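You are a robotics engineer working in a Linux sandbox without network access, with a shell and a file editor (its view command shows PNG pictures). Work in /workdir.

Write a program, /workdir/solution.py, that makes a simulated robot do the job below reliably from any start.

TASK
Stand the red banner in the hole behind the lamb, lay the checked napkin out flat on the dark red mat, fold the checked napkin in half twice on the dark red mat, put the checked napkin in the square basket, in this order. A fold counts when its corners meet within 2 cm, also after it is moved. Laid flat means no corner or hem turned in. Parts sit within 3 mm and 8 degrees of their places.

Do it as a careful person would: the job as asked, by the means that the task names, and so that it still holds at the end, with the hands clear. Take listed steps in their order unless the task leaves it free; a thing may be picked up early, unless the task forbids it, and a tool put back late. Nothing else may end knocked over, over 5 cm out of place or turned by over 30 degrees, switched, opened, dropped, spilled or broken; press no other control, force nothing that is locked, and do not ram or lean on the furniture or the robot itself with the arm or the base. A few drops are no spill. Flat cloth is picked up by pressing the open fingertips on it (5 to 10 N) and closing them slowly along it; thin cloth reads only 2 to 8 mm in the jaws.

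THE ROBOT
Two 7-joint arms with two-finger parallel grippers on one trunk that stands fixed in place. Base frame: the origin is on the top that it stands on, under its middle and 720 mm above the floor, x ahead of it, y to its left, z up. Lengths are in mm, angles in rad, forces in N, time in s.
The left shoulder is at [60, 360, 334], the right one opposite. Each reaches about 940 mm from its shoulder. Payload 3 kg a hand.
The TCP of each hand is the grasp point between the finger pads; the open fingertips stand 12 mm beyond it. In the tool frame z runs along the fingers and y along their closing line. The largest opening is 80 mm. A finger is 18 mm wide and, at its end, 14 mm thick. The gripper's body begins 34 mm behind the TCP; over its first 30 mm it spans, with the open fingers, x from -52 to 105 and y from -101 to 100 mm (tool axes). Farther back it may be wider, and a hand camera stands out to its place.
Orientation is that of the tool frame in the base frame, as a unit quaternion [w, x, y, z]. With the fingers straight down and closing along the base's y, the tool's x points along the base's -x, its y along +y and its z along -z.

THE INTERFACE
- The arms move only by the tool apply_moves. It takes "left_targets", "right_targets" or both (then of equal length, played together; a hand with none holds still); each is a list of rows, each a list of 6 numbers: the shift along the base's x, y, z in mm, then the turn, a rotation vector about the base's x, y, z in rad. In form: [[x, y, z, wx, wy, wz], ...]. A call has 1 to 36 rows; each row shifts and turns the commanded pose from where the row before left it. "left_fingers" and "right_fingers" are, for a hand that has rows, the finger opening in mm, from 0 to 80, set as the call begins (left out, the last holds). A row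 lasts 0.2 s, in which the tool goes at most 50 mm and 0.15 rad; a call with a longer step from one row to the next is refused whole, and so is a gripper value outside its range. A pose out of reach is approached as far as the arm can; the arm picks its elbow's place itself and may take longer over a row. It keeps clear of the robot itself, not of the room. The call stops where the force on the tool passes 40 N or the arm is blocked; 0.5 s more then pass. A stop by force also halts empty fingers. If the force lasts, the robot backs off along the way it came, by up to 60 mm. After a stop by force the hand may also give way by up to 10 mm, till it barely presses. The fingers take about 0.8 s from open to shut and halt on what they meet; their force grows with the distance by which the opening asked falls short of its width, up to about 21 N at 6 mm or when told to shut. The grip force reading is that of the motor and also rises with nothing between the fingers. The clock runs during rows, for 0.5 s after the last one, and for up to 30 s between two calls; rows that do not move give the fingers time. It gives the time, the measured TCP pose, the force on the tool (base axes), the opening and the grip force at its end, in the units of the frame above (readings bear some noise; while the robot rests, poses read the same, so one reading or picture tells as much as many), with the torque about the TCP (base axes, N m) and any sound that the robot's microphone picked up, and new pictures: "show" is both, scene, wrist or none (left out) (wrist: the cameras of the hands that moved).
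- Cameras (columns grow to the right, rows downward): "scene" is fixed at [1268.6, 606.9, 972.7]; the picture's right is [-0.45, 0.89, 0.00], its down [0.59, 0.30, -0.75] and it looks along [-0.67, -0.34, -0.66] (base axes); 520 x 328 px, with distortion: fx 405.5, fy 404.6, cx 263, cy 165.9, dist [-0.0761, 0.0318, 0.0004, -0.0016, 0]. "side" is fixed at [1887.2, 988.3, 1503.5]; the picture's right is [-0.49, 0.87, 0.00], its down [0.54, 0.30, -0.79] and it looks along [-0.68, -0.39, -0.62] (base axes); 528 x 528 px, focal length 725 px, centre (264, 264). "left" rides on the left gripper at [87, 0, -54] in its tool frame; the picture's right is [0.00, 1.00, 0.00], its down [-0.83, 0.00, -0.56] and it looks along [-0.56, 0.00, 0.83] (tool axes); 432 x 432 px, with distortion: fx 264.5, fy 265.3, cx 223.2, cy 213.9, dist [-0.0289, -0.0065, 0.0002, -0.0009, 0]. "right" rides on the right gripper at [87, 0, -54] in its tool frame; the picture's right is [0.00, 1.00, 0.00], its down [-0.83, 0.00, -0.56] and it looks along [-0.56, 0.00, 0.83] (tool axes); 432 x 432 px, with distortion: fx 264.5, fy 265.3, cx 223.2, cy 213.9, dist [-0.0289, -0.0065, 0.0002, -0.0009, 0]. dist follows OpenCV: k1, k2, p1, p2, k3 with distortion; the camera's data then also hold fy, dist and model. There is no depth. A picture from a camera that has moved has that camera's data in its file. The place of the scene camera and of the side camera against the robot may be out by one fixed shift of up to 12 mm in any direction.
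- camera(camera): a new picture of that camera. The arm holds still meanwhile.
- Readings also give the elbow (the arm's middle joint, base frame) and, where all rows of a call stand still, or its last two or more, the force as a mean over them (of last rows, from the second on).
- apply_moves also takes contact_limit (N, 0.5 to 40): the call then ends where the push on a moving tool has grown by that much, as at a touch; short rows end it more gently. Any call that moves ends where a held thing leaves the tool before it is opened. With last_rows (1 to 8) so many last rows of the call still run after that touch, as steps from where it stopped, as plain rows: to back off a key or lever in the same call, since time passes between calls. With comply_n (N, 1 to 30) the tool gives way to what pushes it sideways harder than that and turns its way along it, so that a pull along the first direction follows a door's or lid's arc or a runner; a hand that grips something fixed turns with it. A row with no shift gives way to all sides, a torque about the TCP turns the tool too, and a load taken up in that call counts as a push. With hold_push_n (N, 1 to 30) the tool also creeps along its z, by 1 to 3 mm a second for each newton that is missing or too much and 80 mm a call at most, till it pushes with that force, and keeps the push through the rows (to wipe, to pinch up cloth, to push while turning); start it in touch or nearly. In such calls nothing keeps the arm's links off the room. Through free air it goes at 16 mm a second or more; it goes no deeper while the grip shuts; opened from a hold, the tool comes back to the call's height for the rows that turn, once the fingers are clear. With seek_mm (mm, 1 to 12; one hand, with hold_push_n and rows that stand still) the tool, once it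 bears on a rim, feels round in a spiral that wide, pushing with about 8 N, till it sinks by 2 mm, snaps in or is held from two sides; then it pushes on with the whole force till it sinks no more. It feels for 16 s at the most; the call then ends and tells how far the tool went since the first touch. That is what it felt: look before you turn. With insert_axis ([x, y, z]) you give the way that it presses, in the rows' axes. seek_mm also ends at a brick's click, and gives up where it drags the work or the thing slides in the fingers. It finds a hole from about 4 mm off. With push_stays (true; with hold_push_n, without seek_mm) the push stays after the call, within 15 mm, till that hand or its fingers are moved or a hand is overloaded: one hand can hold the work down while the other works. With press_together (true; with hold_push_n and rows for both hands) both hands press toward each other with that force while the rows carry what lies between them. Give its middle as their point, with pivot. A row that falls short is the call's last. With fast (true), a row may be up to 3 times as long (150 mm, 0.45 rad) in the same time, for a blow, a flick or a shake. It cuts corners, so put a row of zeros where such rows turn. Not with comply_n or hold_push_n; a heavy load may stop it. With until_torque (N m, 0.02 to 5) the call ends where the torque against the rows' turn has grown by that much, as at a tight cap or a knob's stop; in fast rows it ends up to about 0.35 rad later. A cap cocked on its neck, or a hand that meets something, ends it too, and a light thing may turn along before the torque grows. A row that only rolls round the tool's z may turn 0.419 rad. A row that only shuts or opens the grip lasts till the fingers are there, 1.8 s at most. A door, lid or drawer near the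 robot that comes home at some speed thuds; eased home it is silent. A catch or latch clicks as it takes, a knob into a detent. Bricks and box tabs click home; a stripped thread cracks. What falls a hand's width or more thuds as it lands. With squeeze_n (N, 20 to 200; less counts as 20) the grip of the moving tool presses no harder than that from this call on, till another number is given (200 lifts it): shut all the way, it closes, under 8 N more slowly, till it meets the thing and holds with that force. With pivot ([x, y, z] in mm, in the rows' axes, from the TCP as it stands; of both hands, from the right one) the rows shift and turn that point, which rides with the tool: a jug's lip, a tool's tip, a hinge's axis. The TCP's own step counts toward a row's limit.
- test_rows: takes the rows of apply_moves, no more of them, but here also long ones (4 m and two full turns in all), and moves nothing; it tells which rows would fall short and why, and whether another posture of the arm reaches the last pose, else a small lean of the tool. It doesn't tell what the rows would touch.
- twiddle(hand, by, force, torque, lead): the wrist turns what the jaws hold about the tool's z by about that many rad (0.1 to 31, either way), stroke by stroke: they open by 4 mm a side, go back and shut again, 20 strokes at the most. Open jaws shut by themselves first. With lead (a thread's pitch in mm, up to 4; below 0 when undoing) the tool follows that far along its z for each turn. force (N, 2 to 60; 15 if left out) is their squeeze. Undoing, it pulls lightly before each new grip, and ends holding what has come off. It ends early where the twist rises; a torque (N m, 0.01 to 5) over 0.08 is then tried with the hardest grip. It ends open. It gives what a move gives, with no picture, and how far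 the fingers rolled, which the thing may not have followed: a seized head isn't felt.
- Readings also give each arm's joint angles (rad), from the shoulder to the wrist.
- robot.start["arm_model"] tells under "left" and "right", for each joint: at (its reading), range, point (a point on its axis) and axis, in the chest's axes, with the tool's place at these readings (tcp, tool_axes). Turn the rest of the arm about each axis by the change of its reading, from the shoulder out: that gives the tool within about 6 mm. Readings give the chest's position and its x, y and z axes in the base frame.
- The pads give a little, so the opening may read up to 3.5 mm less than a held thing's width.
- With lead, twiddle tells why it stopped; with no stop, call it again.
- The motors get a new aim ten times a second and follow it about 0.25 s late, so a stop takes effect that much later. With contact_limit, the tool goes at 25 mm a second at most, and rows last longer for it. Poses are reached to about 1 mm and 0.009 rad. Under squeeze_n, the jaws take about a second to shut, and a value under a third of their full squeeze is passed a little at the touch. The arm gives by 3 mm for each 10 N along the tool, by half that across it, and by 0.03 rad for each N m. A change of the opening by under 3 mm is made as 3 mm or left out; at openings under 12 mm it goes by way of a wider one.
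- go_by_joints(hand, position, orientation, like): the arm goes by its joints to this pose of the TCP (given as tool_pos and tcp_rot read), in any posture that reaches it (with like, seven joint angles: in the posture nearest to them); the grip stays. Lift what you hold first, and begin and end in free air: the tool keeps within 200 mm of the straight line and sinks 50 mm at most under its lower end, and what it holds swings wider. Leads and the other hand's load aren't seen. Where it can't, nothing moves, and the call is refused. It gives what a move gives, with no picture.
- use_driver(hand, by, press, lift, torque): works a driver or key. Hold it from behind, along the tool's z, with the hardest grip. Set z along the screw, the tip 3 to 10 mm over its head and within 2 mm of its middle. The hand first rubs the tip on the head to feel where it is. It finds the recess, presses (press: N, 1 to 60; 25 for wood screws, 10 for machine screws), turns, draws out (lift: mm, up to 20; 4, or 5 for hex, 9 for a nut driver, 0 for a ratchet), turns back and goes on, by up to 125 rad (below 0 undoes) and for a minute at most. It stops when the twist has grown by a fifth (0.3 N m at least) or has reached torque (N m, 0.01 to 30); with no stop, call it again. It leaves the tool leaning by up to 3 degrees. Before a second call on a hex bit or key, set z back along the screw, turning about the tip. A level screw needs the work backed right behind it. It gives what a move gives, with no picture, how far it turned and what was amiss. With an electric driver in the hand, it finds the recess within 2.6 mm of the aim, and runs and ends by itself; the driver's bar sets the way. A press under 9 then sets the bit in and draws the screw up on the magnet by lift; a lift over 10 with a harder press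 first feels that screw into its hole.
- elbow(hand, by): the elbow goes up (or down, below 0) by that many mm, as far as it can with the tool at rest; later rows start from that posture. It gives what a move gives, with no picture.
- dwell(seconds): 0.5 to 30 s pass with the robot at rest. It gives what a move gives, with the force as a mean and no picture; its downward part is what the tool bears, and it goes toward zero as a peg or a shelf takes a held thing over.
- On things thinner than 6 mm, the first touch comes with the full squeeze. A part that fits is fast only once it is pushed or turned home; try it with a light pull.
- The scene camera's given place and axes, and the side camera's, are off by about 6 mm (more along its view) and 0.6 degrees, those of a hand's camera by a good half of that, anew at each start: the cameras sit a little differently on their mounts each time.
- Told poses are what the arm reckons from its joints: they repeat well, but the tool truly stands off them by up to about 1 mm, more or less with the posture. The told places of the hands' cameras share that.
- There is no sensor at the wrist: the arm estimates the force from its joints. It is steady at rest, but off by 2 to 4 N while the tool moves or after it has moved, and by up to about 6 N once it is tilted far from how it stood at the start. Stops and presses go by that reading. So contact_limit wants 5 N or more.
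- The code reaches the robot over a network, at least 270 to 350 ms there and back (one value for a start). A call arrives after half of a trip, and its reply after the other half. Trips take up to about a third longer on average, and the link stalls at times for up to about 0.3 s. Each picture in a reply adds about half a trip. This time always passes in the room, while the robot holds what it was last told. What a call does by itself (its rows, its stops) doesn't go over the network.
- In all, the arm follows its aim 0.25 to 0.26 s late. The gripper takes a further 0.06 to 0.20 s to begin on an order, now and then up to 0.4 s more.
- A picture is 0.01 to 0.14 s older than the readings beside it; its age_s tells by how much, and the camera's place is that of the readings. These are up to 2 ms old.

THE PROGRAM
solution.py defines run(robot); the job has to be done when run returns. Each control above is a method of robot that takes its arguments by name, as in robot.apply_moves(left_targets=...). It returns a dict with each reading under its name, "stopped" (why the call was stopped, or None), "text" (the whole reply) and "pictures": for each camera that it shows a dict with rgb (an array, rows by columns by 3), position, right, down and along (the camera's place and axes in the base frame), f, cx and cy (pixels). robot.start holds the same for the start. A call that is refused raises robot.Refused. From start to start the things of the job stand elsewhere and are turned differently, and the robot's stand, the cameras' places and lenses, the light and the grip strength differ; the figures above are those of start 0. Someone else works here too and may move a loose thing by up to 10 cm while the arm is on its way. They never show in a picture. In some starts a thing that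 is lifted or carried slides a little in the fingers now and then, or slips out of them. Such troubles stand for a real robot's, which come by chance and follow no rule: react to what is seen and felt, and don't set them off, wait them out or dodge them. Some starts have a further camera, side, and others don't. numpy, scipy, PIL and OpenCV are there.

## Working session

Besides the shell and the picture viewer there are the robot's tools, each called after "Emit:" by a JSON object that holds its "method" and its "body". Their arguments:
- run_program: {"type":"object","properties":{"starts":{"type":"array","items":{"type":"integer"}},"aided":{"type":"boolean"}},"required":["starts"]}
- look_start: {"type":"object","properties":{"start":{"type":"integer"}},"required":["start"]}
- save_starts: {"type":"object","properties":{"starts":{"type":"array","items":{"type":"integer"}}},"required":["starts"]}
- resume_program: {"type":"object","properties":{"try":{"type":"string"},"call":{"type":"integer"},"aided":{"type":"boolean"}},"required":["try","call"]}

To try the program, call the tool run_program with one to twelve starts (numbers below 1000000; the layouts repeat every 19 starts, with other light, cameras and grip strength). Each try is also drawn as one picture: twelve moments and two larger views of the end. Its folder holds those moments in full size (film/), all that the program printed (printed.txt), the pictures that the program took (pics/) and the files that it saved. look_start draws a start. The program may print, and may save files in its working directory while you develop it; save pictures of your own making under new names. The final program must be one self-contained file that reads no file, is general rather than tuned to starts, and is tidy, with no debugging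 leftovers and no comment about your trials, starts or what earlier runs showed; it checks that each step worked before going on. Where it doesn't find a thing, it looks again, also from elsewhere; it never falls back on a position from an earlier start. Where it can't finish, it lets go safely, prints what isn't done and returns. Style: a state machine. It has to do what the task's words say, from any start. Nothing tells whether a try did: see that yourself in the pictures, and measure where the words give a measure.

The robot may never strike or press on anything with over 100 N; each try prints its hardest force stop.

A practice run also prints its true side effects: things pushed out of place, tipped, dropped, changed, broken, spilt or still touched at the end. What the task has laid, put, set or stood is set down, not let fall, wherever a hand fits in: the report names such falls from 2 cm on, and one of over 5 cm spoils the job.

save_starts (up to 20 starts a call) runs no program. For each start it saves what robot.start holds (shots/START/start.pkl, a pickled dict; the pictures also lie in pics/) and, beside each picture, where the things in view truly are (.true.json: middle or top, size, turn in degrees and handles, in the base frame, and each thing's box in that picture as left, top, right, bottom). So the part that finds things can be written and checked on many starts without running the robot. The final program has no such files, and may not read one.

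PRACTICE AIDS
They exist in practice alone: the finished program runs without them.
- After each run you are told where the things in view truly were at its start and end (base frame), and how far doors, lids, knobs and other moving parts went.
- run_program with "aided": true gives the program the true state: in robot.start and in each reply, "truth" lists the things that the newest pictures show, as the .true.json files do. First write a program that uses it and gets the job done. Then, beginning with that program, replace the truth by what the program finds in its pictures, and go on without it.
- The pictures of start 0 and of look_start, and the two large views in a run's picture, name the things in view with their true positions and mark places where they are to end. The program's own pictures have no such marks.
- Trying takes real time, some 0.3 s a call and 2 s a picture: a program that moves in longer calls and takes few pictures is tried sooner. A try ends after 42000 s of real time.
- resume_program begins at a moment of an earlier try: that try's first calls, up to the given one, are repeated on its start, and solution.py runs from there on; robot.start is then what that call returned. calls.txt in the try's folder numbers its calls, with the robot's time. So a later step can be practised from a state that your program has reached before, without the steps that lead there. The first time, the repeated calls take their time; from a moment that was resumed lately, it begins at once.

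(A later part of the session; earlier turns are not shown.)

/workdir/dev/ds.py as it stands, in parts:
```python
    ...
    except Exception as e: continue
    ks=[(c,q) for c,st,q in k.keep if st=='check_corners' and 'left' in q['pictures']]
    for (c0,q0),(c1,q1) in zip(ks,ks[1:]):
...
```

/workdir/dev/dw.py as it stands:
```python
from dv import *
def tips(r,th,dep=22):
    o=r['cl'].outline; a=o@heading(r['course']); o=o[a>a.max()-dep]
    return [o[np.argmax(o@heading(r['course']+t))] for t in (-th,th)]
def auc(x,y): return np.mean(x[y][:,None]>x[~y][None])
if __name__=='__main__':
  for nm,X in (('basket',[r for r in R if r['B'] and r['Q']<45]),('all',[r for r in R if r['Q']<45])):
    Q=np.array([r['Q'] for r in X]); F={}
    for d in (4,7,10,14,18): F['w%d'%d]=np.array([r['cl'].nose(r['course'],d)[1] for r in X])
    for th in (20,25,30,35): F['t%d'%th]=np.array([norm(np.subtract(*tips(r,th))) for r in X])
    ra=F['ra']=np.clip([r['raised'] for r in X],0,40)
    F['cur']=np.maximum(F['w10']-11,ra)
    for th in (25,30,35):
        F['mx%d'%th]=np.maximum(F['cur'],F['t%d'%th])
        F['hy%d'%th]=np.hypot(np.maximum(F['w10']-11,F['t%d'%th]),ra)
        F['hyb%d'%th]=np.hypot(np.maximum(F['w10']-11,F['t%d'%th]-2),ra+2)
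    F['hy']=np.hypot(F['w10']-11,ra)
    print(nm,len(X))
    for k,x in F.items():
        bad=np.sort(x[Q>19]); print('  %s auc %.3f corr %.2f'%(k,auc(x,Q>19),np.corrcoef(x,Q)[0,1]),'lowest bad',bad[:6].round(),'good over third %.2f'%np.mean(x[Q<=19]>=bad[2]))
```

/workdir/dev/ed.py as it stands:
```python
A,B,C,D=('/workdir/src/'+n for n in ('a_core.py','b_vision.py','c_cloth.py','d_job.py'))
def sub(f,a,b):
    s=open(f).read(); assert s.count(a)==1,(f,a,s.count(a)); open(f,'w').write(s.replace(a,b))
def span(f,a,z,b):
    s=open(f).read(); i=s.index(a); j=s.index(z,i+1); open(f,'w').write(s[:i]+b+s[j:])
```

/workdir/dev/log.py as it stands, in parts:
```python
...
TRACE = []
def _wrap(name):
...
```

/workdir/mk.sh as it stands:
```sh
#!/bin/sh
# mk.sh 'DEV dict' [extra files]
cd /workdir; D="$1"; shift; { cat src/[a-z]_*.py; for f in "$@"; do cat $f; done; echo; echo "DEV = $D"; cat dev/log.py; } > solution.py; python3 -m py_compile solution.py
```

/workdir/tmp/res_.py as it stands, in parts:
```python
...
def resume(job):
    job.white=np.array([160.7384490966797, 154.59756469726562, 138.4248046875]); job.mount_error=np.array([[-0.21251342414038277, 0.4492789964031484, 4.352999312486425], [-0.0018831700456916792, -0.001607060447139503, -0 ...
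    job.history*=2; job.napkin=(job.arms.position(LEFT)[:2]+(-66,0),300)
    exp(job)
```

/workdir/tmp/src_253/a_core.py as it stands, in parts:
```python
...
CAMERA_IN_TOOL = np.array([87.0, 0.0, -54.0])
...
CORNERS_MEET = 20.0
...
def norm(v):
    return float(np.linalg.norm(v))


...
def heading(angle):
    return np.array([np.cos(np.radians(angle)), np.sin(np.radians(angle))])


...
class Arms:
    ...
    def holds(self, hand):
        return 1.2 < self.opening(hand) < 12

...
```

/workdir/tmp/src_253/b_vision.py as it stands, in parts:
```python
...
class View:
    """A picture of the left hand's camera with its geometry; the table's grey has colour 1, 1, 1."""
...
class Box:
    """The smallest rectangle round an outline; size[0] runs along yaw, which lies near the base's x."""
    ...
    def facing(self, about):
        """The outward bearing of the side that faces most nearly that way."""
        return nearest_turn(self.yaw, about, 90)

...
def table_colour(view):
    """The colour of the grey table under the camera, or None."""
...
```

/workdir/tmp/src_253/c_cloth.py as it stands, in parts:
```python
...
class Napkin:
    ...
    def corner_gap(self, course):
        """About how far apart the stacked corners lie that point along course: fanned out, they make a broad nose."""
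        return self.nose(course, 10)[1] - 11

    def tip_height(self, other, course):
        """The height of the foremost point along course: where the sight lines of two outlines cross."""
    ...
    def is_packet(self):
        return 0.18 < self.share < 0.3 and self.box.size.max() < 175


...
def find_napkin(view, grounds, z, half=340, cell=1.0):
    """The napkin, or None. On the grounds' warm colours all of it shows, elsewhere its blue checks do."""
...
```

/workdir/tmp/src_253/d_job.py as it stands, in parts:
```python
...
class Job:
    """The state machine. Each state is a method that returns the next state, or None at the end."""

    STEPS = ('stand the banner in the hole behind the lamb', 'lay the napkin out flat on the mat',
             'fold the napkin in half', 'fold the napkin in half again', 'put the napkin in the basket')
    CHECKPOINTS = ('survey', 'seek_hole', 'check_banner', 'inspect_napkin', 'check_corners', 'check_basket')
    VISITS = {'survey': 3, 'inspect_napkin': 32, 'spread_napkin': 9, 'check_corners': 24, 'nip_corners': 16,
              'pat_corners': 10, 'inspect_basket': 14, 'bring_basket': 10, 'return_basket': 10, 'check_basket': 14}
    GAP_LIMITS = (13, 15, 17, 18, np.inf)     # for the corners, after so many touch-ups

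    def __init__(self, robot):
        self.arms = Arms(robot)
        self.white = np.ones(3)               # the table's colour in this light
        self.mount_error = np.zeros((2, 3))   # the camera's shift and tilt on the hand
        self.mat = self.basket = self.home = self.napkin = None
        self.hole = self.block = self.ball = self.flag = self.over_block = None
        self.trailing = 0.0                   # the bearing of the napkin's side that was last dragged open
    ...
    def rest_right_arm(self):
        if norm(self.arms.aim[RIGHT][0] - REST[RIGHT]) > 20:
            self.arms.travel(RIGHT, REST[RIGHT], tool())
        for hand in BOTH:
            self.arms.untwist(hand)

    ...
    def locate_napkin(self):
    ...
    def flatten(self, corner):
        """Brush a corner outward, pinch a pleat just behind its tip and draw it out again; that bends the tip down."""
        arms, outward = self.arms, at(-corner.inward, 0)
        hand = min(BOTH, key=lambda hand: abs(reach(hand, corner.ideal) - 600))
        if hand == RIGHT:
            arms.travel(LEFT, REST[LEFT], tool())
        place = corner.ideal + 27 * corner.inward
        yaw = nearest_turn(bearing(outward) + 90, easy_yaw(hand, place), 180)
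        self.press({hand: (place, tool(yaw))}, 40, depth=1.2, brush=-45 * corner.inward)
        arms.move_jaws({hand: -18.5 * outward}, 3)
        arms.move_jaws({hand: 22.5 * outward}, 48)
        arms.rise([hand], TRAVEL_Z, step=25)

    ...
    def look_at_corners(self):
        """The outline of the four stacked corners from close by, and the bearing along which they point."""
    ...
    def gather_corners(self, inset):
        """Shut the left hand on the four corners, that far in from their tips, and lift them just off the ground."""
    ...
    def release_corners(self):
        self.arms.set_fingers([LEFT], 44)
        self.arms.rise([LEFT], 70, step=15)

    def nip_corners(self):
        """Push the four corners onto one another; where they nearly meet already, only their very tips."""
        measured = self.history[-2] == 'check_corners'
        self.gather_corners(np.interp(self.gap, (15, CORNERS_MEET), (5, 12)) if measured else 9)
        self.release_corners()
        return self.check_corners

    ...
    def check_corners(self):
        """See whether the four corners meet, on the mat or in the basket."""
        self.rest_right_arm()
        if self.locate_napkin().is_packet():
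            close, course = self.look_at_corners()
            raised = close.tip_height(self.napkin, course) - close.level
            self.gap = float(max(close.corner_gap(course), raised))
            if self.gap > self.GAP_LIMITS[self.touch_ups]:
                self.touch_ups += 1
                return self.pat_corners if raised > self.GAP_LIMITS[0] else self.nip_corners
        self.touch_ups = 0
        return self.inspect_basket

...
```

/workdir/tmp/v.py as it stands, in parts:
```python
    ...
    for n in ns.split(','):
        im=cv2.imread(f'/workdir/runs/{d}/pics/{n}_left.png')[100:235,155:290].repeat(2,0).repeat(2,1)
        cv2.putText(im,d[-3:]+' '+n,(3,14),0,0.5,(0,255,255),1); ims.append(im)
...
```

```bash
cd /workdir/dev; cat > dx.py <<'EOF'
from dw import *
import json
for nm,X in (('basket',[r for r in R if r['B'] and r['Q']<45]),('mat',[r for r in R if not r['B'] and r['Q']<45 and r['id'][0]>=233])):
  Q=np.array([r['Q'] for r in X])
  for th,dep in ((35,22),(35,17),(38,17),(33,22)):
    G=np.array([np.hypot(max(r['gap'],norm(np.subtract(*tips(r,th,dep)))),max(r['raised'],0)) for r in X])
    print(nm,th,dep,'good',(Q<17).sum(),'bad',(Q>19.5).sum(),' '.join('%d: fa%d miss%d'%(t,((G>t)&(Q<17)).sum(),((G<=t)&(Q>19.5)).sum()) for t in (13,14,15,16,17,18,20,25)))
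def load(d,n):
    j=json.load(open(f'/workdir/runs/{d}/pics/{n}_left.json')); j['rgb']=cv2.imread(f'/workdir/runs/{d}/pics/{n}_left.png')[...,::-1]; j['position']=np.array(j['position'])
    Rm=np.array([j['right'],j['down'],j['along']]).T@np.array([[0,1,0],[-.829,0,-.559],[-.559,0,.829]]); x,y,z,w=Rotation.from_matrix(Rm).as_quat()
    return dict(pictures={'left':j},left_tcp_rot=[w,x,y,z],left_tool_pos=j['position']-Rm@CAMERA_IN_TOOL,left_gripper_width=80)
for s in range(504,516):
    d='253_start%d'%s; ns=sorted(f.split('/')[-1][:3] for f in glob.glob(f'/workdir/runs/{d}/pics/*_left.json')); qs=[load(d,n) for n in ns]
    white=table_colour(View(qs[1],np.ones(3),np.zeros((2,3)))); zs=[q['pictures']['left']['position'][2] for q in qs]; o=[]
    for i in range(len(qs)-1):
        if 280<zs[i]<300 and zs[i+1]<160 and i>12:
            v0,v1=(View(q,white,np.zeros((2,3))) for q in qs[i:i+2]); G=Box(v0.origin[:2]+np.array([[-170,-170],[170,-170],[170,120],[-170,120.]]))
            G=Box(np.array([[200,-400],[640,-400],[640,120],[200,120.]])+(0,200*(s%19 in (6,9))))
            top=find_napkin(v0,[G],5.3)
            if not top or not top.is_packet(): continue
            c=top.box.facing(45)+135; g=9 if top.box.centre[0]>520 else 4; cl=find_napkin(v1,[G],g+2.6,120,0.5); r=dict(cl=cl,course=c)
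            o.append('%s g%.0f t%.0f r%.0f'%('mB'[g>4],cl.corner_gap(c),norm(np.subtract(*tips(r,35,17))),cl.tip_height(top,c)-cl.level))
    print(s,' | '.join(o[1:]))
EOF
python3 dx.py
```

```text
basket 35 22 good 90 bad 30 13: fa27 miss0 14: fa21 miss1 15: fa17 miss1 16: fa12 miss2 17: fa12 miss4 18: fa9 miss6 20: fa6 miss13 25: fa6 miss20
basket 35 17 good 90 bad 30 13: fa26 miss0 14: fa20 miss1 15: fa16 miss1 16: fa11 miss2 17: fa11 miss4 18: fa8 miss6 20: fa5 miss13 25: fa5 miss21
basket 38 17 good 90 bad 30 13: fa34 miss0 14: fa26 miss1 15: fa24 miss1 16: fa17 miss1 17: fa16 miss3 18: fa13 miss5 20: fa10 miss12 25: fa9 miss21
basket 33 22 good 90 bad 30 13: fa22 miss3 14: fa18 miss4 15: fa15 miss4 16: fa10 miss7 17: fa10 miss9 18: fa6 miss11 20: fa4 miss16 25: fa4 miss23
mat 35 22 good 54 bad 5 13: fa10 miss0 14: fa9 miss0 15: fa7 miss0 16: fa5 miss0 17: fa3 miss0 18: fa2 miss0 20: fa1 miss1 25: fa1 miss4
mat 35 17 good 54 bad 5 13: fa10 miss0 14: fa9 miss0 15: fa7 miss0 16: fa5 miss0 17: fa3 miss0 18: fa2 miss0 20: fa1 miss1 25: fa1 miss4
mat 38 17 good 54 bad 5 13: fa13 miss0 14: fa13 miss0 15: fa10 miss0 16: fa8 miss0 17: fa6 miss0 18: fa5 miss0 20: fa5 miss1 25: fa5 miss2
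mat 33 22 good 54 bad 5 13: fa10 miss0 14: fa9 miss0 15: fa7 miss0 16: fa5 miss0 17: fa3 miss0 18: fa1 miss0 20: fa1 miss1 25: fa1 miss4
504 m g7 t3 r3 | m g8 t3 r3 | B g8 t9 r12 | B g13 t12 r1
505 m g6 t3 r4 | B g7 t4 r4
506 m g6 t7 r6 | m g4 t7 r5 | B g7 t6 r10
507 m g9 t9 r1 | B g19 t18 r7 | B g12 t16 r7
508 m g8 t6 r5 | m g9 t6 r6 | B g10 t13 r16 | B g17 t18 r10 | B g5 t11 r12
509 m g4 t5 r-2 | m g5 t5 r0 | B g5 t3 r2
510 m g6 t7 r4 | m g6 t7 r2 | B g6 t7 r9
511 m g5 t10 r18 | B g1 t2 r25
512 m g9 t9 r-1 | m g9 t8 r-2 | B g8 t11 r2
513 m g9 t10 r0 | m g10 t10 r2 | B g6 t11 r1
514 m g11 t9 r5 | m g11 t9 r4 | B g8 t15 r10
515 m g6 t4 r9 | m g6 t2 r8 | m g7 t3 r6 | m g6 t3 r8 | B g1 t2 r13
```

```bash
cd /workdir/dev; cat > e63.py <<'EOF'
from ed import *
sub(C,'''        return self.nose(course, 10)[1] - 11
''','''        ahead = self.outline @ heading(course)
        nose = self.outline[ahead > ahead.max() - 17]
        first, last = (nose[np.argmax(nose @ heading(course + turn))] for turn in (-35, 35))
        return max(self.nose(course, 10)[1] - 11, norm(first - last))
''')
sub(D,'''GAP_LIMITS = (13, 15, 17, 18, np.inf)     # for the corners, after so many touch-ups''','''GAP_LIMITS = (15, 16, 16, 17, 18, 20, np.inf)   # for the corners, after so many touch-ups''')
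sub(D,'''            raised = close.tip_height(self.napkin, course) - close.level
            self.gap = float(max(close.corner_gap(course), raised))
''','''            apart, raised = close.corner_gap(course), max(close.tip_height(self.napkin, course) - close.level, 0)
            self.gap = norm((apart, raised))
''')
sub(D,'''if raised > self.GAP_LIMITS[0] else''','''if raised > max(apart, 12) else''')
sub(D,'''np.interp(self.gap, (15, CORNERS_MEET), (5, 12))''','''np.interp(self.gap, (19, 26), (5, 12))''')
sub(D,'''depth=1.2, brush''','''depth=0.7, brush''')
EOF
PYTHONPATH=. python3 e63.py; for n in 63 64 66 80 81 82 83; do echo "-- $n"; grep -n "gather\|nip\|pitch\|tool(" x$n.py | cut -c1-170 | head -6; done
```

```text
-- 63
7:_gc = Job.gather_corners
8:def gather_corners(self, inset): return _gc(self, PAR('take', 10) if inset == 7 else inset)
9:Job.gather_corners = gather_corners
20:        self.gather_corners(inset); self.release_corners(); mark(self, 'N%d' % inset)
-- 64
11:    self.arms.follow({LEFT: [(at(p, g + 45), tool(course + 180)), (None, None), (None, None), (None, None)]}, fingers=0, step=15)
22:            else: self.gather_corners(a); self.release_corners()
-- 66
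10:    left = self.gather_corners(9.5); peek(self, 'grip')
11:    arms.go(LEFT, at(left, self.ground(left) + 20), tool(facing - 75, -23)); peek(self, 'turned')
13:    arms.travel(RIGHT, at(right + 40 * heading(facing - 90), 90), tool(facing + 45, -12))
14:    self.gather(RIGHT, right, facing + 45, -12, 56)
33:    arms.go(LEFT, at(arms.aim[LEFT][0], floor + 16), tool(facing - 45, 5)); peek(self, 'back')
-- 80
2:_gc = Job.gather_corners
3:Job.gather_corners = lambda self, inset: _gc(self, PAR('inset', 9.5) if inset == 9.5 else inset)
-- 81
5:        job.gather_corners(inset); TRACE.append('nip%g w%.1f' % (inset, job.arms.opening(LEFT))); job.release_corners(); job.check_corners()
-- 82
6:def nip(job, inset):
7:    job.gather_corners(inset); job.release_corners()
11:    job.press({LEFT: (place, tool(course + 180, 5))}, opening, job.ground(place) + high, 0)
14:def bow(job, inset, pitch, pull=0):
15:    place = job.gather_corners(inset); arms = job.arms; yaw = bearing(arms.aim[LEFT][1][:, 1]) - 90
16:    arms.go(LEFT, at(place - pull * heading(yaw), job.ground(place) + 15.5), tool(yaw, pitch), step=3)
-- 83
2:def _nipc(self):
3:    self.gather_corners(9); self.release_corners(); show(self, 'M nip')
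5:    if self.gap > 15: nip(self, np.interp(self.gap, (15, CORNERS_MEET), (5, 12))); show(self, 'M nip2'); pat(self, 5, 3.5); show(self, 'M pat2')
7:_nipc.__name__ = 'nip_corners'; Job.nip_corners = _nipc
11:    if self.gap > 9: nip(self, np.interp(self.gap, (15, CORNERS_MEET), (5, 12))); show(self, 'B nip2'); pat(self, 5, 3.5); show(self, 'B pat2')
```

```bash
cd /workdir; cat > dev/x96.py <<'EOF'

def _cc(self):
    self.rest_right_arm()
    if self.locate_napkin().is_packet():
        close, course = self.look_at_corners()
        apart, raised = close.corner_gap(course), max(close.tip_height(self.napkin, course) - close.level, 0)
        self.gap = norm((apart, raised)); TRACE.append('a%.0fr%.0f' % (apart, raised))
        limits = (0, 0, 11, 15, 16, 17, np.inf) if self.basket and self.basket.holds(self.napkin.box.centre) else self.GAP_LIMITS
        if self.gap > limits[self.touch_ups]:
            self.touch_ups += 1
            return self.pat_corners if raised > max(apart, 12) else self.nip_corners
    self.touch_ups = 0
    return self.inspect_basket
def _nc(self):
    measured = self.history[-2] == 'check_corners'
    inset = np.interp(self.gap, (19, 26), ((2, 5, 8)[(int(self.mat.centre[0] * 10) + self.touch_ups) % 3], 12)) if measured else 9
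    TRACE.append('i%.0f' % inset)
    self.gather_corners(inset); self.release_corners()
    return self.check_corners
Job.check_corners = _cc; Job.nip_corners = _nc; _wrap('check_corners'); _wrap('nip_corners')
EOF
./mk.sh "{}" dev/x96.py
```

```text
(no output)
```

Emit:
{"method": "run_program", "body": {"starts": [507,508,516,517,518,519,520,521,522,496,497,498], "aided": true}}

```text
start 507: the program crashed; ended at 0 s after 0 calls; force stops 0; side effects: none; picture: runs/262_start507/film.png
truly, at the start (base frame, mm): plaster lamb middle [285.0, 226.0, 40.0], turned -171.0 degrees; easter banner middle [445.0, 206.0, 73.0], turned -69.0 degrees; checked napkin middle [599.0, 322.0, 11.0], its own corners [[504.0, 440.0, 1.0], [507.0, 224.0, 1.0], [690.0, 192.0, 1.0], [683.0, 427.0, 1.0]], 48% lying open; dark red mat top [447.0, -157.0, 4.0], turned -90.0 degrees; square basket top [361.0, 413.0, 5.0], turned -90.0 degrees; banner block middle [435.0, 232.0, 12.0], turned -69.0 degrees; dark red mat middle [447.0, -157.0, 2.0], turned -90.0 degrees; square basket middle [361.0, 413.0, 15.0], turned -90.0 degrees; white egg middle [546.0, 742.0, 71.0], turned 0.0 degrees; white egg middle [494.0, 794.0, 71.0], turned 0.0 degrees; dye bowl middle [290.0, 750.0, 80.0], turned 0.0 degrees; boiled egg tray middle [520.0, 820.0, 50.0], turned 90.0 degrees
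truly, at the end (base frame, mm): plaster lamb middle [285.0, 226.0, 40.0], turned -171.0 degrees; easter banner middle [445.0, 206.0, 73.0], turned -69.0 degrees; checked napkin middle [599.0, 322.0, 11.0], its own corners [[504.0, 440.0, 1.0], [507.0, 224.0, 1.0], [690.0, 192.0, 1.0], [683.0, 427.0, 1.0]], 48% lying open; dark red mat top [447.0, -157.0, 4.0], turned -90.0 degrees; square basket top [361.0, 413.0, 5.0], turned -90.0 degrees; banner block middle [435.0, 232.0, 12.0], turned -69.0 degrees; dark red mat middle [447.0, -157.0, 2.0], turned -90.0 degrees; square basket middle [361.0, 413.0, 15.0], turned -90.0 degrees; white egg middle [546.0, 742.0, 71.0], turned 0.0 degrees; white egg middle [494.0, 794.0, 71.0], turned 0.0 degrees; dye bowl middle [290.0, 750.0, 80.0], turned 0.0 degrees; boiled egg tray middle [520.0, 820.0, 50.0], turned 90.0 degrees
Traceback (most recent call last):
  File "solution.py", line 1509, in <module>
    Job.check_corners = _cc; Job.nip_corners = _nc; _wrap('check_corners'); _wrap('nip_corners')
                                                    ^^^^^
NameError: name '_wrap' is not defined

start 508: the program crashed; ended at 0 s after 0 calls; force stops 0; side effects: none; picture: runs/262_start508/film.png
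truly, at the start (base frame, mm): plaster lamb middle [251.0, 217.0, 40.0], turned -159.0 degrees; easter banner middle [406.0, 202.0, 73.0], turned -100.0 degrees; checked napkin middle [599.0, 322.0, 11.0], its own corners [[504.0, 440.0, 1.0], [507.0, 224.0, 1.0], [690.0, 192.0, 1.0], [683.0, 427.0, 1.0]], 48% lying open; dark red mat top [420.0, -154.0, 4.0], turned -91.0 degrees; square basket top [361.0, 413.0, 5.0], turned -90.0 degrees; square basket middle [361.0, 413.0, 15.0], turned -90.0 degrees; white egg middle [546.0, 742.0, 71.0], turned 0.0 degrees; white egg middle [494.0, 794.0, 71.0], turned 0.0 degrees; banner block middle [411.0, 229.0, 12.0], turned -100.0 degrees; dye bowl middle [290.0, 750.0, 80.0], turned 0.0 degrees; dark red mat middle [420.0, -154.0, 2.0], turned -91.0 degrees; boiled egg tray middle [520.0, 820.0, 50.0], turned 90.0 degrees; white egg middle [546.0, 846.0, 71.0], turned 0.0 degrees
truly, at the end (base frame, mm): plaster lamb middle [251.0, 217.0, 40.0], turned -159.0 degrees; easter banner middle [406.0, 202.0, 73.0], turned -100.0 degrees; checked napkin middle [599.0, 322.0, 11.0], its own corners [[504.0, 440.0, 1.0], [507.0, 224.0, 1.0], [690.0, 192.0, 1.0], [683.0, 427.0, 1.0]], 48% lying open; dark red mat top [420.0, -154.0, 4.0], turned -91.0 degrees; square basket top [361.0, 413.0, 5.0], turned -90.0 degrees; square basket middle [361.0, 413.0, 15.0], turned -90.0 degrees; white egg middle [546.0, 742.0, 71.0], turned 0.0 degrees; white egg middle [494.0, 794.0, 71.0], turned 0.0 degrees; banner block middle [411.0, 229.0, 12.0], turned -100.0 degrees; dye bowl middle [290.0, 750.0, 80.0], turned 0.0 degrees; dark red mat middle [420.0, -154.0, 2.0], turned -91.0 degrees; boiled egg tray middle [520.0, 820.0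, 50.0], turned 90.0 degrees; white egg middle [546.0, 846.0, 71.0], turned 0.0 degrees
Traceback (most recent call last):
  File "solution.py", line 1509, in <module>
    Job.check_corners = _cc; Job.nip_corners = _nc; _wrap('check_corners'); _wrap('nip_corners')
                                                    ^^^^^
NameError: name '_wrap' is not defined

start 516: the program crashed; ended at 0 s after 0 calls; force stops 0; side effects: none; picture: runs/262_start516/film.png
truly, at the start (base frame, mm): plaster lamb middle [225.0, 224.0, 40.0], turned 161.0 degrees; easter banner middle [430.0, 217.0, 73.0], turned -98.0 degrees; checked napkin middle [599.0, 322.0, 11.0], its own corners [[504.0, 440.0, 1.0], [507.0, 224.0, 1.0], [690.0, 192.0, 1.0], [683.0, 427.0, 1.0]], 48% lying open; dark red mat top [419.0, -157.0, 4.0], turned -89.0 degrees; square basket top [361.0, 413.0, 5.0], turned -90.0 degrees; square basket middle [361.0, 413.0, 15.0], turned -90.0 degrees; dark red mat middle [419.0, -157.0, 2.0], turned -89.0 degrees; white egg middle [546.0, 742.0, 71.0], turned 0.0 degrees; banner block middle [433.0, 244.0, 12.0], turned -98.0 degrees; dye bowl middle [290.0, 750.0, 80.0], turned 0.0 degrees; white egg middle [494.0, 794.0, 71.0], turned 0.0 degrees; boiled egg tray middle [520.0, 820.0, 50.0], turned 90.0 degrees; white egg middle [546.0, 846.0, 71.0], turned 0.0 degrees
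truly, at the end (base frame, mm): plaster lamb middle [225.0, 224.0, 40.0], turned 161.0 degrees; easter banner middle [430.0, 217.0, 73.0], turned -98.0 degrees; checked napkin middle [599.0, 322.0, 11.0], its own corners [[504.0, 440.0, 1.0], [507.0, 224.0, 1.0], [690.0, 192.0, 1.0], [683.0, 427.0, 1.0]], 48% lying open; dark red mat top [419.0, -157.0, 4.0], turned -89.0 degrees; square basket top [361.0, 413.0, 5.0], turned -90.0 degrees; square basket middle [361.0, 413.0, 15.0], turned -90.0 degrees; dark red mat middle [419.0, -157.0, 2.0], turned -89.0 degrees; white egg middle [546.0, 742.0, 71.0], turned 0.0 degrees; banner block middle [433.0, 244.0, 12.0], turned -98.0 degrees; dye bowl middle [290.0, 750.0, 80.0], turned 0.0 degrees; white egg middle [494.0, 794.0, 71.0], turned 0.0 degrees; boiled egg tray middle [520.0, 820.0, 50.0], turned 90.0 degrees; white egg middle [546.0, 846.0, 71.0], turned 0.0 degrees
Traceback (most recent call last):
  File "solution.py", line 1509, in <module>
    Job.check_corners = _cc; Job.nip_corners = _nc; _wrap('check_corners'); _wrap('nip_corners')
                                                    ^^^^^
NameError: name '_wrap' is not defined

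start 517: the program crashed; ended at 0 s after 0 calls; force stops 0; side effects: none; picture: runs/262_start517/film.png
truly, at the start (base frame, mm): plaster lamb middle [275.0, 246.0, 40.0], turned 169.0 degrees; easter banner middle [432.0, 209.0, 73.0], turned -103.0 degrees; checked napkin middle [599.0, 322.0, 11.0], its own corners [[504.0, 440.0, 1.0], [507.0, 224.0, 1.0], [690.0, 192.0, 1.0], [683.0, 427.0, 1.0]], 48% lying open; dark red mat top [438.0, -153.0, 4.0], turned -91.0 degrees; square basket top [361.0, 413.0, 5.0], turned -90.0 degrees; dark red mat middle [438.0, -153.0, 2.0], turned -91.0 degrees; banner block middle [438.0, 236.0, 12.0], turned -103.0 degrees; square basket middle [361.0, 413.0, 15.0], turned -90.0 degrees; white egg middle [546.0, 742.0, 71.0], turned 0.0 degrees; white egg middle [494.0, 794.0, 71.0], turned 0.0 degrees; dye bowl middle [290.0, 750.0, 80.0], turned 0.0 degrees
truly, at the end (base frame, mm): plaster lamb middle [275.0, 246.0, 40.0], turned 169.0 degrees; easter banner middle [432.0, 209.0, 73.0], turned -103.0 degrees; checked napkin middle [599.0, 322.0, 11.0], its own corners [[504.0, 440.0, 1.0], [507.0, 224.0, 1.0], [690.0, 192.0, 1.0], [683.0, 427.0, 1.0]], 48% lying open; dark red mat top [438.0, -153.0, 4.0], turned -91.0 degrees; square basket top [361.0, 413.0, 5.0], turned -90.0 degrees; dark red mat middle [438.0, -153.0, 2.0], turned -91.0 degrees; banner block middle [438.0, 236.0, 12.0], turned -103.0 degrees; square basket middle [361.0, 413.0, 15.0], turned -90.0 degrees; white egg middle [546.0, 742.0, 71.0], turned 0.0 degrees; white egg middle [494.0, 794.0, 71.0], turned 0.0 degrees; dye bowl middle [290.0, 750.0, 80.0], turned 0.0 degrees
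Traceback (most recent call last):
  File "solution.py", line 1509, in <module>
    Job.check_corners = _cc; Job.nip_corners = _nc; _wrap('check_corners'); _wrap('nip_corners')
                                                    ^^^^^
NameError: name '_wrap' is not defined

start 518: the program crashed; ended at 0 s after 0 calls; force stops 0; side effects: none; picture: runs/262_start518/film.png
truly, at the start (base frame, mm): plaster lamb middle [269.0, 225.0, 40.0], turned 163.0 degrees; easter banner middle [439.0, 226.0, 73.0], turned -88.0 degrees; checked napkin middle [599.0, 322.0, 11.0], its own corners [[504.0, 440.0, 1.0], [507.0, 224.0, 1.0], [690.0, 192.0, 1.0], [683.0, 427.0, 1.0]], 48% lying open; dark red mat top [398.0, -149.0, 4.0], turned -90.0 degrees; square basket top [361.0, 413.0, 5.0], turned -90.0 degrees; dark red mat middle [398.0, -149.0, 2.0], turned -90.0 degrees; square basket middle [361.0, 413.0, 15.0], turned -90.0 degrees; banner block middle [438.0, 254.0, 12.0], turned -88.0 degrees; white egg middle [546.0, 742.0, 71.0], turned 0.0 degrees; white egg middle [494.0, 794.0, 71.0], turned 0.0 degrees; dye bowl middle [290.0, 750.0, 80.0], turned 0.0 degrees
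truly, at the end (base frame, mm): plaster lamb middle [269.0, 225.0, 40.0], turned 163.0 degrees; easter banner middle [439.0, 226.0, 73.0], turned -88.0 degrees; checked napkin middle [599.0, 322.0, 11.0], its own corners [[504.0, 440.0, 1.0], [507.0, 224.0, 1.0], [690.0, 192.0, 1.0], [683.0, 427.0, 1.0]], 48% lying open; dark red mat top [398.0, -149.0, 4.0], turned -90.0 degrees; square basket top [361.0, 413.0, 5.0], turned -90.0 degrees; dark red mat middle [398.0, -149.0, 2.0], turned -90.0 degrees; square basket middle [361.0, 413.0, 15.0], turned -90.0 degrees; banner block middle [438.0, 254.0, 12.0], turned -88.0 degrees; white egg middle [546.0, 742.0, 71.0], turned 0.0 degrees; white egg middle [494.0, 794.0, 71.0], turned 0.0 degrees; dye bowl middle [290.0, 750.0, 80.0], turned 0.0 degrees
Traceback (most recent call last):
  File "solution.py", line 1509, in <module>
    Job.check_corners = _cc; Job.nip_corners = _nc; _wrap('check_corners'); _wrap('nip_corners')
                                                    ^^^^^
NameError: name '_wrap' is not defined

start 519: the program crashed; ended at 0 s after 0 calls; force stops 0; side effects: none; picture: runs/262_start519/film.png
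truly, at the start (base frame, mm): plaster lamb middle [268.0, 437.0, 40.0], turned 177.0 degrees; easter banner middle [476.0, 413.0, 73.0], turned -57.0 degrees; checked napkin middle [599.0, 522.0, 11.0], its own corners [[504.0, 640.0, 1.0], [507.0, 424.0, 1.0], [690.0, 392.0, 1.0], [683.0, 627.0, 1.0]], 48% lying open; dark red mat top [394.0, 46.0, 4.0], turned -91.0 degrees; square basket top [361.0, 613.0, 5.0], turned -90.0 degrees; banner block middle [462.0, 436.0, 12.0], turned -57.0 degrees; square basket middle [361.0, 613.0, 15.0], turned -90.0 degrees; dark red mat middle [394.0, 46.0, 2.0], turned -91.0 degrees
truly, at the end (base frame, mm): plaster lamb middle [268.0, 437.0, 40.0], turned 177.0 degrees; easter banner middle [476.0, 413.0, 73.0], turned -57.0 degrees; checked napkin middle [599.0, 522.0, 11.0], its own corners [[504.0, 640.0, 1.0], [507.0, 424.0, 1.0], [690.0, 392.0, 1.0], [683.0, 627.0, 1.0]], 48% lying open; dark red mat top [394.0, 46.0, 4.0], turned -91.0 degrees; square basket top [361.0, 613.0, 5.0], turned -90.0 degrees; banner block middle [462.0, 436.0, 12.0], turned -57.0 degrees; square basket middle [361.0, 613.0, 15.0], turned -90.0 degrees; dark red mat middle [394.0, 46.0, 2.0], turned -91.0 degrees
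Traceback (most recent call last):
  File "solution.py", line 1509, in <module>
    Job.check_corners = _cc; Job.nip_corners = _nc; _wrap('check_corners'); _wrap('nip_corners')
                                                    ^^^^^
NameError: name '_wrap' is not defined

start 520: the program crashed; ended at 0 s after 0 calls; force stops 0; side effects: none; picture: runs/262_start520/film.png
truly, at the start (base frame, mm): plaster lamb middle [273.0, 198.0, 40.0], turned 173.0 degrees; easter banner middle [403.0, 216.0, 73.0], turned -95.0 degrees; checked napkin middle [599.0, 322.0, 11.0], its own corners [[504.0, 440.0, 1.0], [507.0, 224.0, 1.0], [690.0, 192.0, 1.0], [683.0, 427.0, 1.0]], 48% lying open; dark red mat top [402.0, -154.0, 4.0], turned -90.0 degrees; square basket top [361.0, 413.0, 5.0], turned -90.0 degrees; square basket middle [361.0, 413.0, 15.0], turned -90.0 degrees; white egg middle [546.0, 742.0, 71.0], turned 0.0 degrees; banner block middle [405.0, 243.0, 12.0], turned -95.0 degrees; white egg middle [494.0, 794.0, 71.0], turned 0.0 degrees; dye bowl middle [290.0, 750.0, 80.0], turned 0.0 degrees; boiled egg tray middle [520.0, 820.0, 50.0], turned 90.0 degrees; white egg middle [546.0, 846.0, 71.0], turned 0.0 degrees; dark red mat middle [402.0, -154.0, 2.0], turned -90.0 degrees
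truly, at the end (base frame, mm): plaster lamb middle [273.0, 198.0, 40.0], turned 173.0 degrees; easter banner middle [403.0, 216.0, 73.0], turned -95.0 degrees; checked napkin middle [599.0, 322.0, 11.0], its own corners [[504.0, 440.0, 1.0], [507.0, 224.0, 1.0], [690.0, 192.0, 1.0], [683.0, 427.0, 1.0]], 48% lying open; dark red mat top [402.0, -154.0, 4.0], turned -90.0 degrees; square basket top [361.0, 413.0, 5.0], turned -90.0 degrees; square basket middle [361.0, 413.0, 15.0], turned -90.0 degrees; white egg middle [546.0, 742.0, 71.0], turned 0.0 degrees; banner block middle [405.0, 243.0, 12.0], turned -95.0 degrees; white egg middle [494.0, 794.0, 71.0], turned 0.0 degrees; dye bowl middle [290.0, 750.0, 80.0], turned 0.0 degrees; boiled egg tray middle [520.0, 820.0, 50.0], turned 90.0 degrees; white egg middle [546.0, 846.0, 71.0], turned 0.0 degrees; dark red mat middle [402.0, -154.0, 2.0], turned -90.0 degrees
Traceback (most recent call last):
  File "solution.py", line 1509, in <module>
    Job.check_corners = _cc; Job.nip_corners = _nc; _wrap('check_corners'); _wrap('nip_corners')
                                                    ^^^^^
NameError: name '_wrap' is not defined

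start 521: the program crashed; ended at 0 s after 0 calls; force stops 0; side effects: none; picture: runs/262_start521/film.png
truly, at the start (base frame, mm): plaster lamb middle [288.0, 199.0, 40.0], turned 172.0 degrees; easter banner middle [464.0, 207.0, 73.0], turned -57.0 degrees; checked napkin middle [599.0, 322.0, 11.0], its own corners [[504.0, 440.0, 1.0], [507.0, 224.0, 1.0], [690.0, 192.0, 1.0], [683.0, 427.0, 1.0]], 48% lying open; dark red mat top [413.0, -155.0, 4.0], turned -89.0 degrees; square basket top [361.0, 413.0, 5.0], turned -90.0 degrees; square basket middle [361.0, 413.0, 15.0], turned -90.0 degrees; banner block middle [449.0, 230.0, 12.0], turned -57.0 degrees; white egg middle [546.0, 742.0, 71.0], turned 0.0 degrees; dark red mat middle [413.0, -155.0, 2.0], turned -89.0 degrees; white egg middle [494.0, 794.0, 71.0], turned 0.0 degrees; dye bowl middle [290.0, 750.0, 80.0], turned 0.0 degrees
truly, at the end (base frame, mm): plaster lamb middle [288.0, 199.0, 40.0], turned 172.0 degrees; easter banner middle [464.0, 207.0, 73.0], turned -57.0 degrees; checked napkin middle [599.0, 322.0, 11.0], its own corners [[504.0, 440.0, 1.0], [507.0, 224.0, 1.0], [690.0, 192.0, 1.0], [683.0, 427.0, 1.0]], 48% lying open; dark red mat top [413.0, -155.0, 4.0], turned -89.0 degrees; square basket top [361.0, 413.0, 5.0], turned -90.0 degrees; square basket middle [361.0, 413.0, 15.0], turned -90.0 degrees; banner block middle [449.0, 230.0, 12.0], turned -57.0 degrees; white egg middle [546.0, 742.0, 71.0], turned 0.0 degrees; dark red mat middle [413.0, -155.0, 2.0], turned -89.0 degrees; white egg middle [494.0, 794.0, 71.0], turned 0.0 degrees; dye bowl middle [290.0, 750.0, 80.0], turned 0.0 degrees
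Traceback (most recent call last):
  File "solution.py", line 1509, in <module>
    Job.check_corners = _cc; Job.nip_corners = _nc; _wrap('check_corners'); _wrap('nip_corners')
                                                    ^^^^^
NameError: name '_wrap' is not defined

start 522: the program crashed; ended at 0 s after 0 calls; force stops 0; side effects: none; picture: runs/262_start522/film.png
truly, at the start (base frame, mm): plaster lamb middle [278.0, 445.0, 40.0], turned 171.0 degrees; easter banner middle [438.0, 410.0, 73.0], turned -93.0 degrees; checked napkin middle [599.0, 522.0, 11.0], its own corners [[504.0, 640.0, 1.0], [507.0, 424.0, 1.0], [690.0, 392.0, 1.0], [683.0, 627.0, 1.0]], 48% lying open; dark red mat top [394.0, 48.0, 4.0], turned -92.0 degrees; square basket top [361.0, 613.0, 5.0], turned -90.0 degrees; banner block middle [439.0, 437.0, 12.0], turned -93.0 degrees; square basket middle [361.0, 613.0, 15.0], turned -90.0 degrees; dark red mat middle [394.0, 48.0, 2.0], turned -92.0 degrees
truly, at the end (base frame, mm): plaster lamb middle [278.0, 445.0, 40.0], turned 171.0 degrees; easter banner middle [438.0, 410.0, 73.0], turned -93.0 degrees; checked napkin middle [599.0, 522.0, 11.0], its own corners [[504.0, 640.0, 1.0], [507.0, 424.0, 1.0], [690.0, 392.0, 1.0], [683.0, 627.0, 1.0]], 48% lying open; dark red mat top [394.0, 48.0, 4.0], turned -92.0 degrees; square basket top [361.0, 613.0, 5.0], turned -90.0 degrees; banner block middle [439.0, 437.0, 12.0], turned -93.0 degrees; square basket middle [361.0, 613.0, 15.0], turned -90.0 degrees; dark red mat middle [394.0, 48.0, 2.0], turned -92.0 degrees
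Traceback (most recent call last):
  File "solution.py", line 1509, in <module>
    Job.check_corners = _cc; Job.nip_corners = _nc; _wrap('check_corners'); _wrap('nip_corners')
                                                    ^^^^^
NameError: name '_wrap' is not defined

start 496: the program crashed; ended at 0 s after 0 calls; force stops 0; side effects: none; picture: runs/262_start496/film.png
truly, at the start (base frame, mm): plaster lamb middle [277.0, 204.0, 40.0], turned -178.0 degrees; easter banner middle [411.0, 214.0, 73.0], turned -78.0 degrees; checked napkin middle [599.0, 322.0, 11.0], its own corners [[504.0, 440.0, 1.0], [507.0, 224.0, 1.0], [690.0, 192.0, 1.0], [683.0, 427.0, 1.0]], 48% lying open; dark red mat top [414.0, -145.0, 4.0], turned -89.0 degrees; square basket top [361.0, 413.0, 5.0], turned -90.0 degrees; square basket middle [361.0, 413.0, 15.0], turned -90.0 degrees; white egg middle [546.0, 742.0, 71.0], turned 0.0 degrees; white egg middle [494.0, 794.0, 71.0], turned 0.0 degrees; dye bowl middle [290.0, 750.0, 80.0], turned 0.0 degrees; dark red mat middle [414.0, -145.0, 2.0], turned -89.0 degrees; banner block middle [406.0, 241.0, 12.0], turned -78.0 degrees
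truly, at the end (base frame, mm): plaster lamb middle [277.0, 204.0, 40.0], turned -178.0 degrees; easter banner middle [411.0, 214.0, 73.0], turned -78.0 degrees; checked napkin middle [599.0, 322.0, 11.0], its own corners [[504.0, 440.0, 1.0], [507.0, 224.0, 1.0], [690.0, 192.0, 1.0], [683.0, 427.0, 1.0]], 48% lying open; dark red mat top [414.0, -145.0, 4.0], turned -89.0 degrees; square basket top [361.0, 413.0, 5.0], turned -90.0 degrees; square basket middle [361.0, 413.0, 15.0], turned -90.0 degrees; white egg middle [546.0, 742.0, 71.0], turned 0.0 degrees; white egg middle [494.0, 794.0, 71.0], turned 0.0 degrees; dye bowl middle [290.0, 750.0, 80.0], turned 0.0 degrees; dark red mat middle [414.0, -145.0, 2.0], turned -89.0 degrees; banner block middle [406.0, 241.0, 12.0], turned -78.0 degrees
Traceback (most recent call last):
  File "solution.py", line 1509, in <module>
    Job.check_corners = _cc; Job.nip_corners = _nc; _wrap('check_corners'); _wrap('nip_corners')
                                                    ^^^^^
NameError: name '_wrap' is not defined

start 497: the program crashed; ended at 0 s after 0 calls; force stops 0; side effects: none; picture: runs/262_start497/film.png
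truly, at the start (base frame, mm): plaster lamb middle [225.0, 224.0, 40.0], turned 161.0 degrees; easter banner middle [430.0, 217.0, 73.0], turned -98.0 degrees; checked napkin middle [599.0, 322.0, 11.0], its own corners [[504.0, 440.0, 1.0], [507.0, 224.0, 1.0], [690.0, 192.0, 1.0], [683.0, 427.0, 1.0]], 48% lying open; dark red mat top [419.0, -157.0, 4.0], turned -89.0 degrees; square basket top [361.0, 413.0, 5.0], turned -90.0 degrees; square basket middle [361.0, 413.0, 15.0], turned -90.0 degrees; dark red mat middle [419.0, -157.0, 2.0], turned -89.0 degrees; white egg middle [546.0, 742.0, 71.0], turned 0.0 degrees; banner block middle [433.0, 244.0, 12.0], turned -98.0 degrees; white egg middle [494.0, 794.0, 71.0], turned 0.0 degrees; dye bowl middle [290.0, 750.0, 80.0], turned 0.0 degrees; boiled egg tray middle [520.0, 820.0, 50.0], turned 90.0 degrees; white egg middle [546.0, 846.0, 71.0], turned 0.0 degrees
truly, at the end (base frame, mm): plaster lamb middle [225.0, 224.0, 40.0], turned 161.0 degrees; easter banner middle [430.0, 217.0, 73.0], turned -98.0 degrees; checked napkin middle [599.0, 322.0, 11.0], its own corners [[504.0, 440.0, 1.0], [507.0, 224.0, 1.0], [690.0, 192.0, 1.0], [683.0, 427.0, 1.0]], 48% lying open; dark red mat top [419.0, -157.0, 4.0], turned -89.0 degrees; square basket top [361.0, 413.0, 5.0], turned -90.0 degrees; square basket middle [361.0, 413.0, 15.0], turned -90.0 degrees; dark red mat middle [419.0, -157.0, 2.0], turned -89.0 degrees; white egg middle [546.0, 742.0, 71.0], turned 0.0 degrees; banner block middle [433.0, 244.0, 12.0], turned -98.0 degrees; white egg middle [494.0, 794.0, 71.0], turned 0.0 degrees; dye bowl middle [290.0, 750.0, 80.0], turned 0.0 degrees; boiled egg tray middle [520.0, 820.0, 50.0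], turned 90.0 degrees; white egg middle [546.0, 846.0, 71.0], turned 0.0 degrees
Traceback (most recent call last):
  File "solution.py", line 1509, in <module>
    Job.check_corners = _cc; Job.nip_corners = _nc; _wrap('check_corners'); _wrap('nip_corners')
                                                    ^^^^^
NameError: name '_wrap' is not defined

start 498: the program crashed; ended at 0 s after 0 calls; force stops 0; side effects: none; picture: runs/262_start498/film.png
truly, at the start (base frame, mm): plaster lamb middle [275.0, 246.0, 40.0], turned 169.0 degrees; easter banner middle [432.0, 209.0, 73.0], turned -103.0 degrees; checked napkin middle [599.0, 322.0, 11.0], its own corners [[504.0, 440.0, 1.0], [507.0, 224.0, 1.0], [690.0, 192.0, 1.0], [683.0, 427.0, 1.0]], 48% lying open; dark red mat top [438.0, -153.0, 4.0], turned -91.0 degrees; square basket top [361.0, 413.0, 5.0], turned -90.0 degrees; square basket middle [361.0, 413.0, 15.0], turned -90.0 degrees; white egg middle [546.0, 742.0, 71.0], turned 0.0 degrees; banner block middle [438.0, 236.0, 12.0], turned -103.0 degrees; dark red mat middle [438.0, -153.0, 2.0], turned -91.0 degrees; white egg middle [494.0, 794.0, 71.0], turned 0.0 degrees; dye bowl middle [290.0, 750.0, 80.0], turned 0.0 degrees; boiled egg tray middle [520.0, 820.0, 50.0], turned 90.0 degrees; white egg middle [546.0, 846.0, 71.0], turned 0.0 degrees
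truly, at the end (base frame, mm): plaster lamb middle [275.0, 246.0, 40.0], turned 169.0 degrees; easter banner middle [432.0, 209.0, 73.0], turned -103.0 degrees; checked napkin middle [599.0, 322.0, 11.0], its own corners [[504.0, 440.0, 1.0], [507.0, 224.0, 1.0], [690.0, 192.0, 1.0], [683.0, 427.0, 1.0]], 48% lying open; dark red mat top [438.0, -153.0, 4.0], turned -91.0 degrees; square basket top [361.0, 413.0, 5.0], turned -90.0 degrees; square basket middle [361.0, 413.0, 15.0], turned -90.0 degrees; white egg middle [546.0, 742.0, 71.0], turned 0.0 degrees; banner block middle [438.0, 236.0, 12.0], turned -103.0 degrees; dark red mat middle [438.0, -153.0, 2.0], turned -91.0 degrees; white egg middle [494.0, 794.0, 71.0], turned 0.0 degrees; dye bowl middle [290.0, 750.0, 80.0], turned 0.0 degrees; boiled egg tray middle [520.0, 820.0, 50.0], turned 90.0 degrees; white egg middle [546.0, 846.0, 71.0], turned 0.0 degrees
Traceback (most recent call last):
  File "solution.py", line 1509, in <module>
    Job.check_corners = _cc; Job.nip_corners = _nc; _wrap('check_corners'); _wrap('nip_corners')
                                                    ^^^^^
NameError: name '_wrap' is not defined
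```

```bash
cd /workdir && ls && ls src && cat mk.sh && wc -l src/*.py && cat dev/x96.py
```

```text
__pycache__
dev
mk.sh
pics
runs
shots
solution.py
src
start0
tmp
a_core.py
b_vision.py
c_cloth.py
d_job.py
#!/bin/sh
# mk.sh 'DEV dict' [extra files]
cd /workdir; D="$1"; shift; { cat src/[a-z]_*.py; for f in "$@"; do cat $f; done; echo; echo "DEV = $D"; cat dev/log.py; } > solution.py; python3 -m py_compile solution.py
  270 src/a_core.py
  352 src/b_vision.py
  187 src/c_cloth.py
  680 src/d_job.py
 1489 total

def _cc(self):
    self.rest_right_arm()
    if self.locate_napkin().is_packet():
        close, course = self.look_at_corners()
        apart, raised = close.corner_gap(course), max(close.tip_height(self.napkin, course) - close.level, 0)
        self.gap = norm((apart, raised)); TRACE.append('a%.0fr%.0f' % (apart, raised))
        limits = (0, 0, 11, 15, 16, 17, np.inf) if self.basket and self.basket.holds(self.napkin.box.centre) else self.GAP_LIMITS
        if self.gap > limits[self.touch_ups]:
            self.touch_ups += 1
            return self.pat_corners if raised > max(apart, 12) else self.nip_corners
    self.touch_ups = 0
    return self.inspect_basket
def _nc(self):
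    measured = self.history[-2] == 'check_corners'
    inset = np.interp(self.gap, (19, 26), ((2, 5, 8)[(int(self.mat.centre[0] * 10) + self.touch_ups) % 3], 12)) if measured else 9
    TRACE.append('i%.0f' % inset)
    self.gather_corners(inset); self.release_corners()
    return self.check_corners
Job.check_corners = _cc; Job.nip_corners = _nc; _wrap('check_corners'); _wrap('nip_corners')
```

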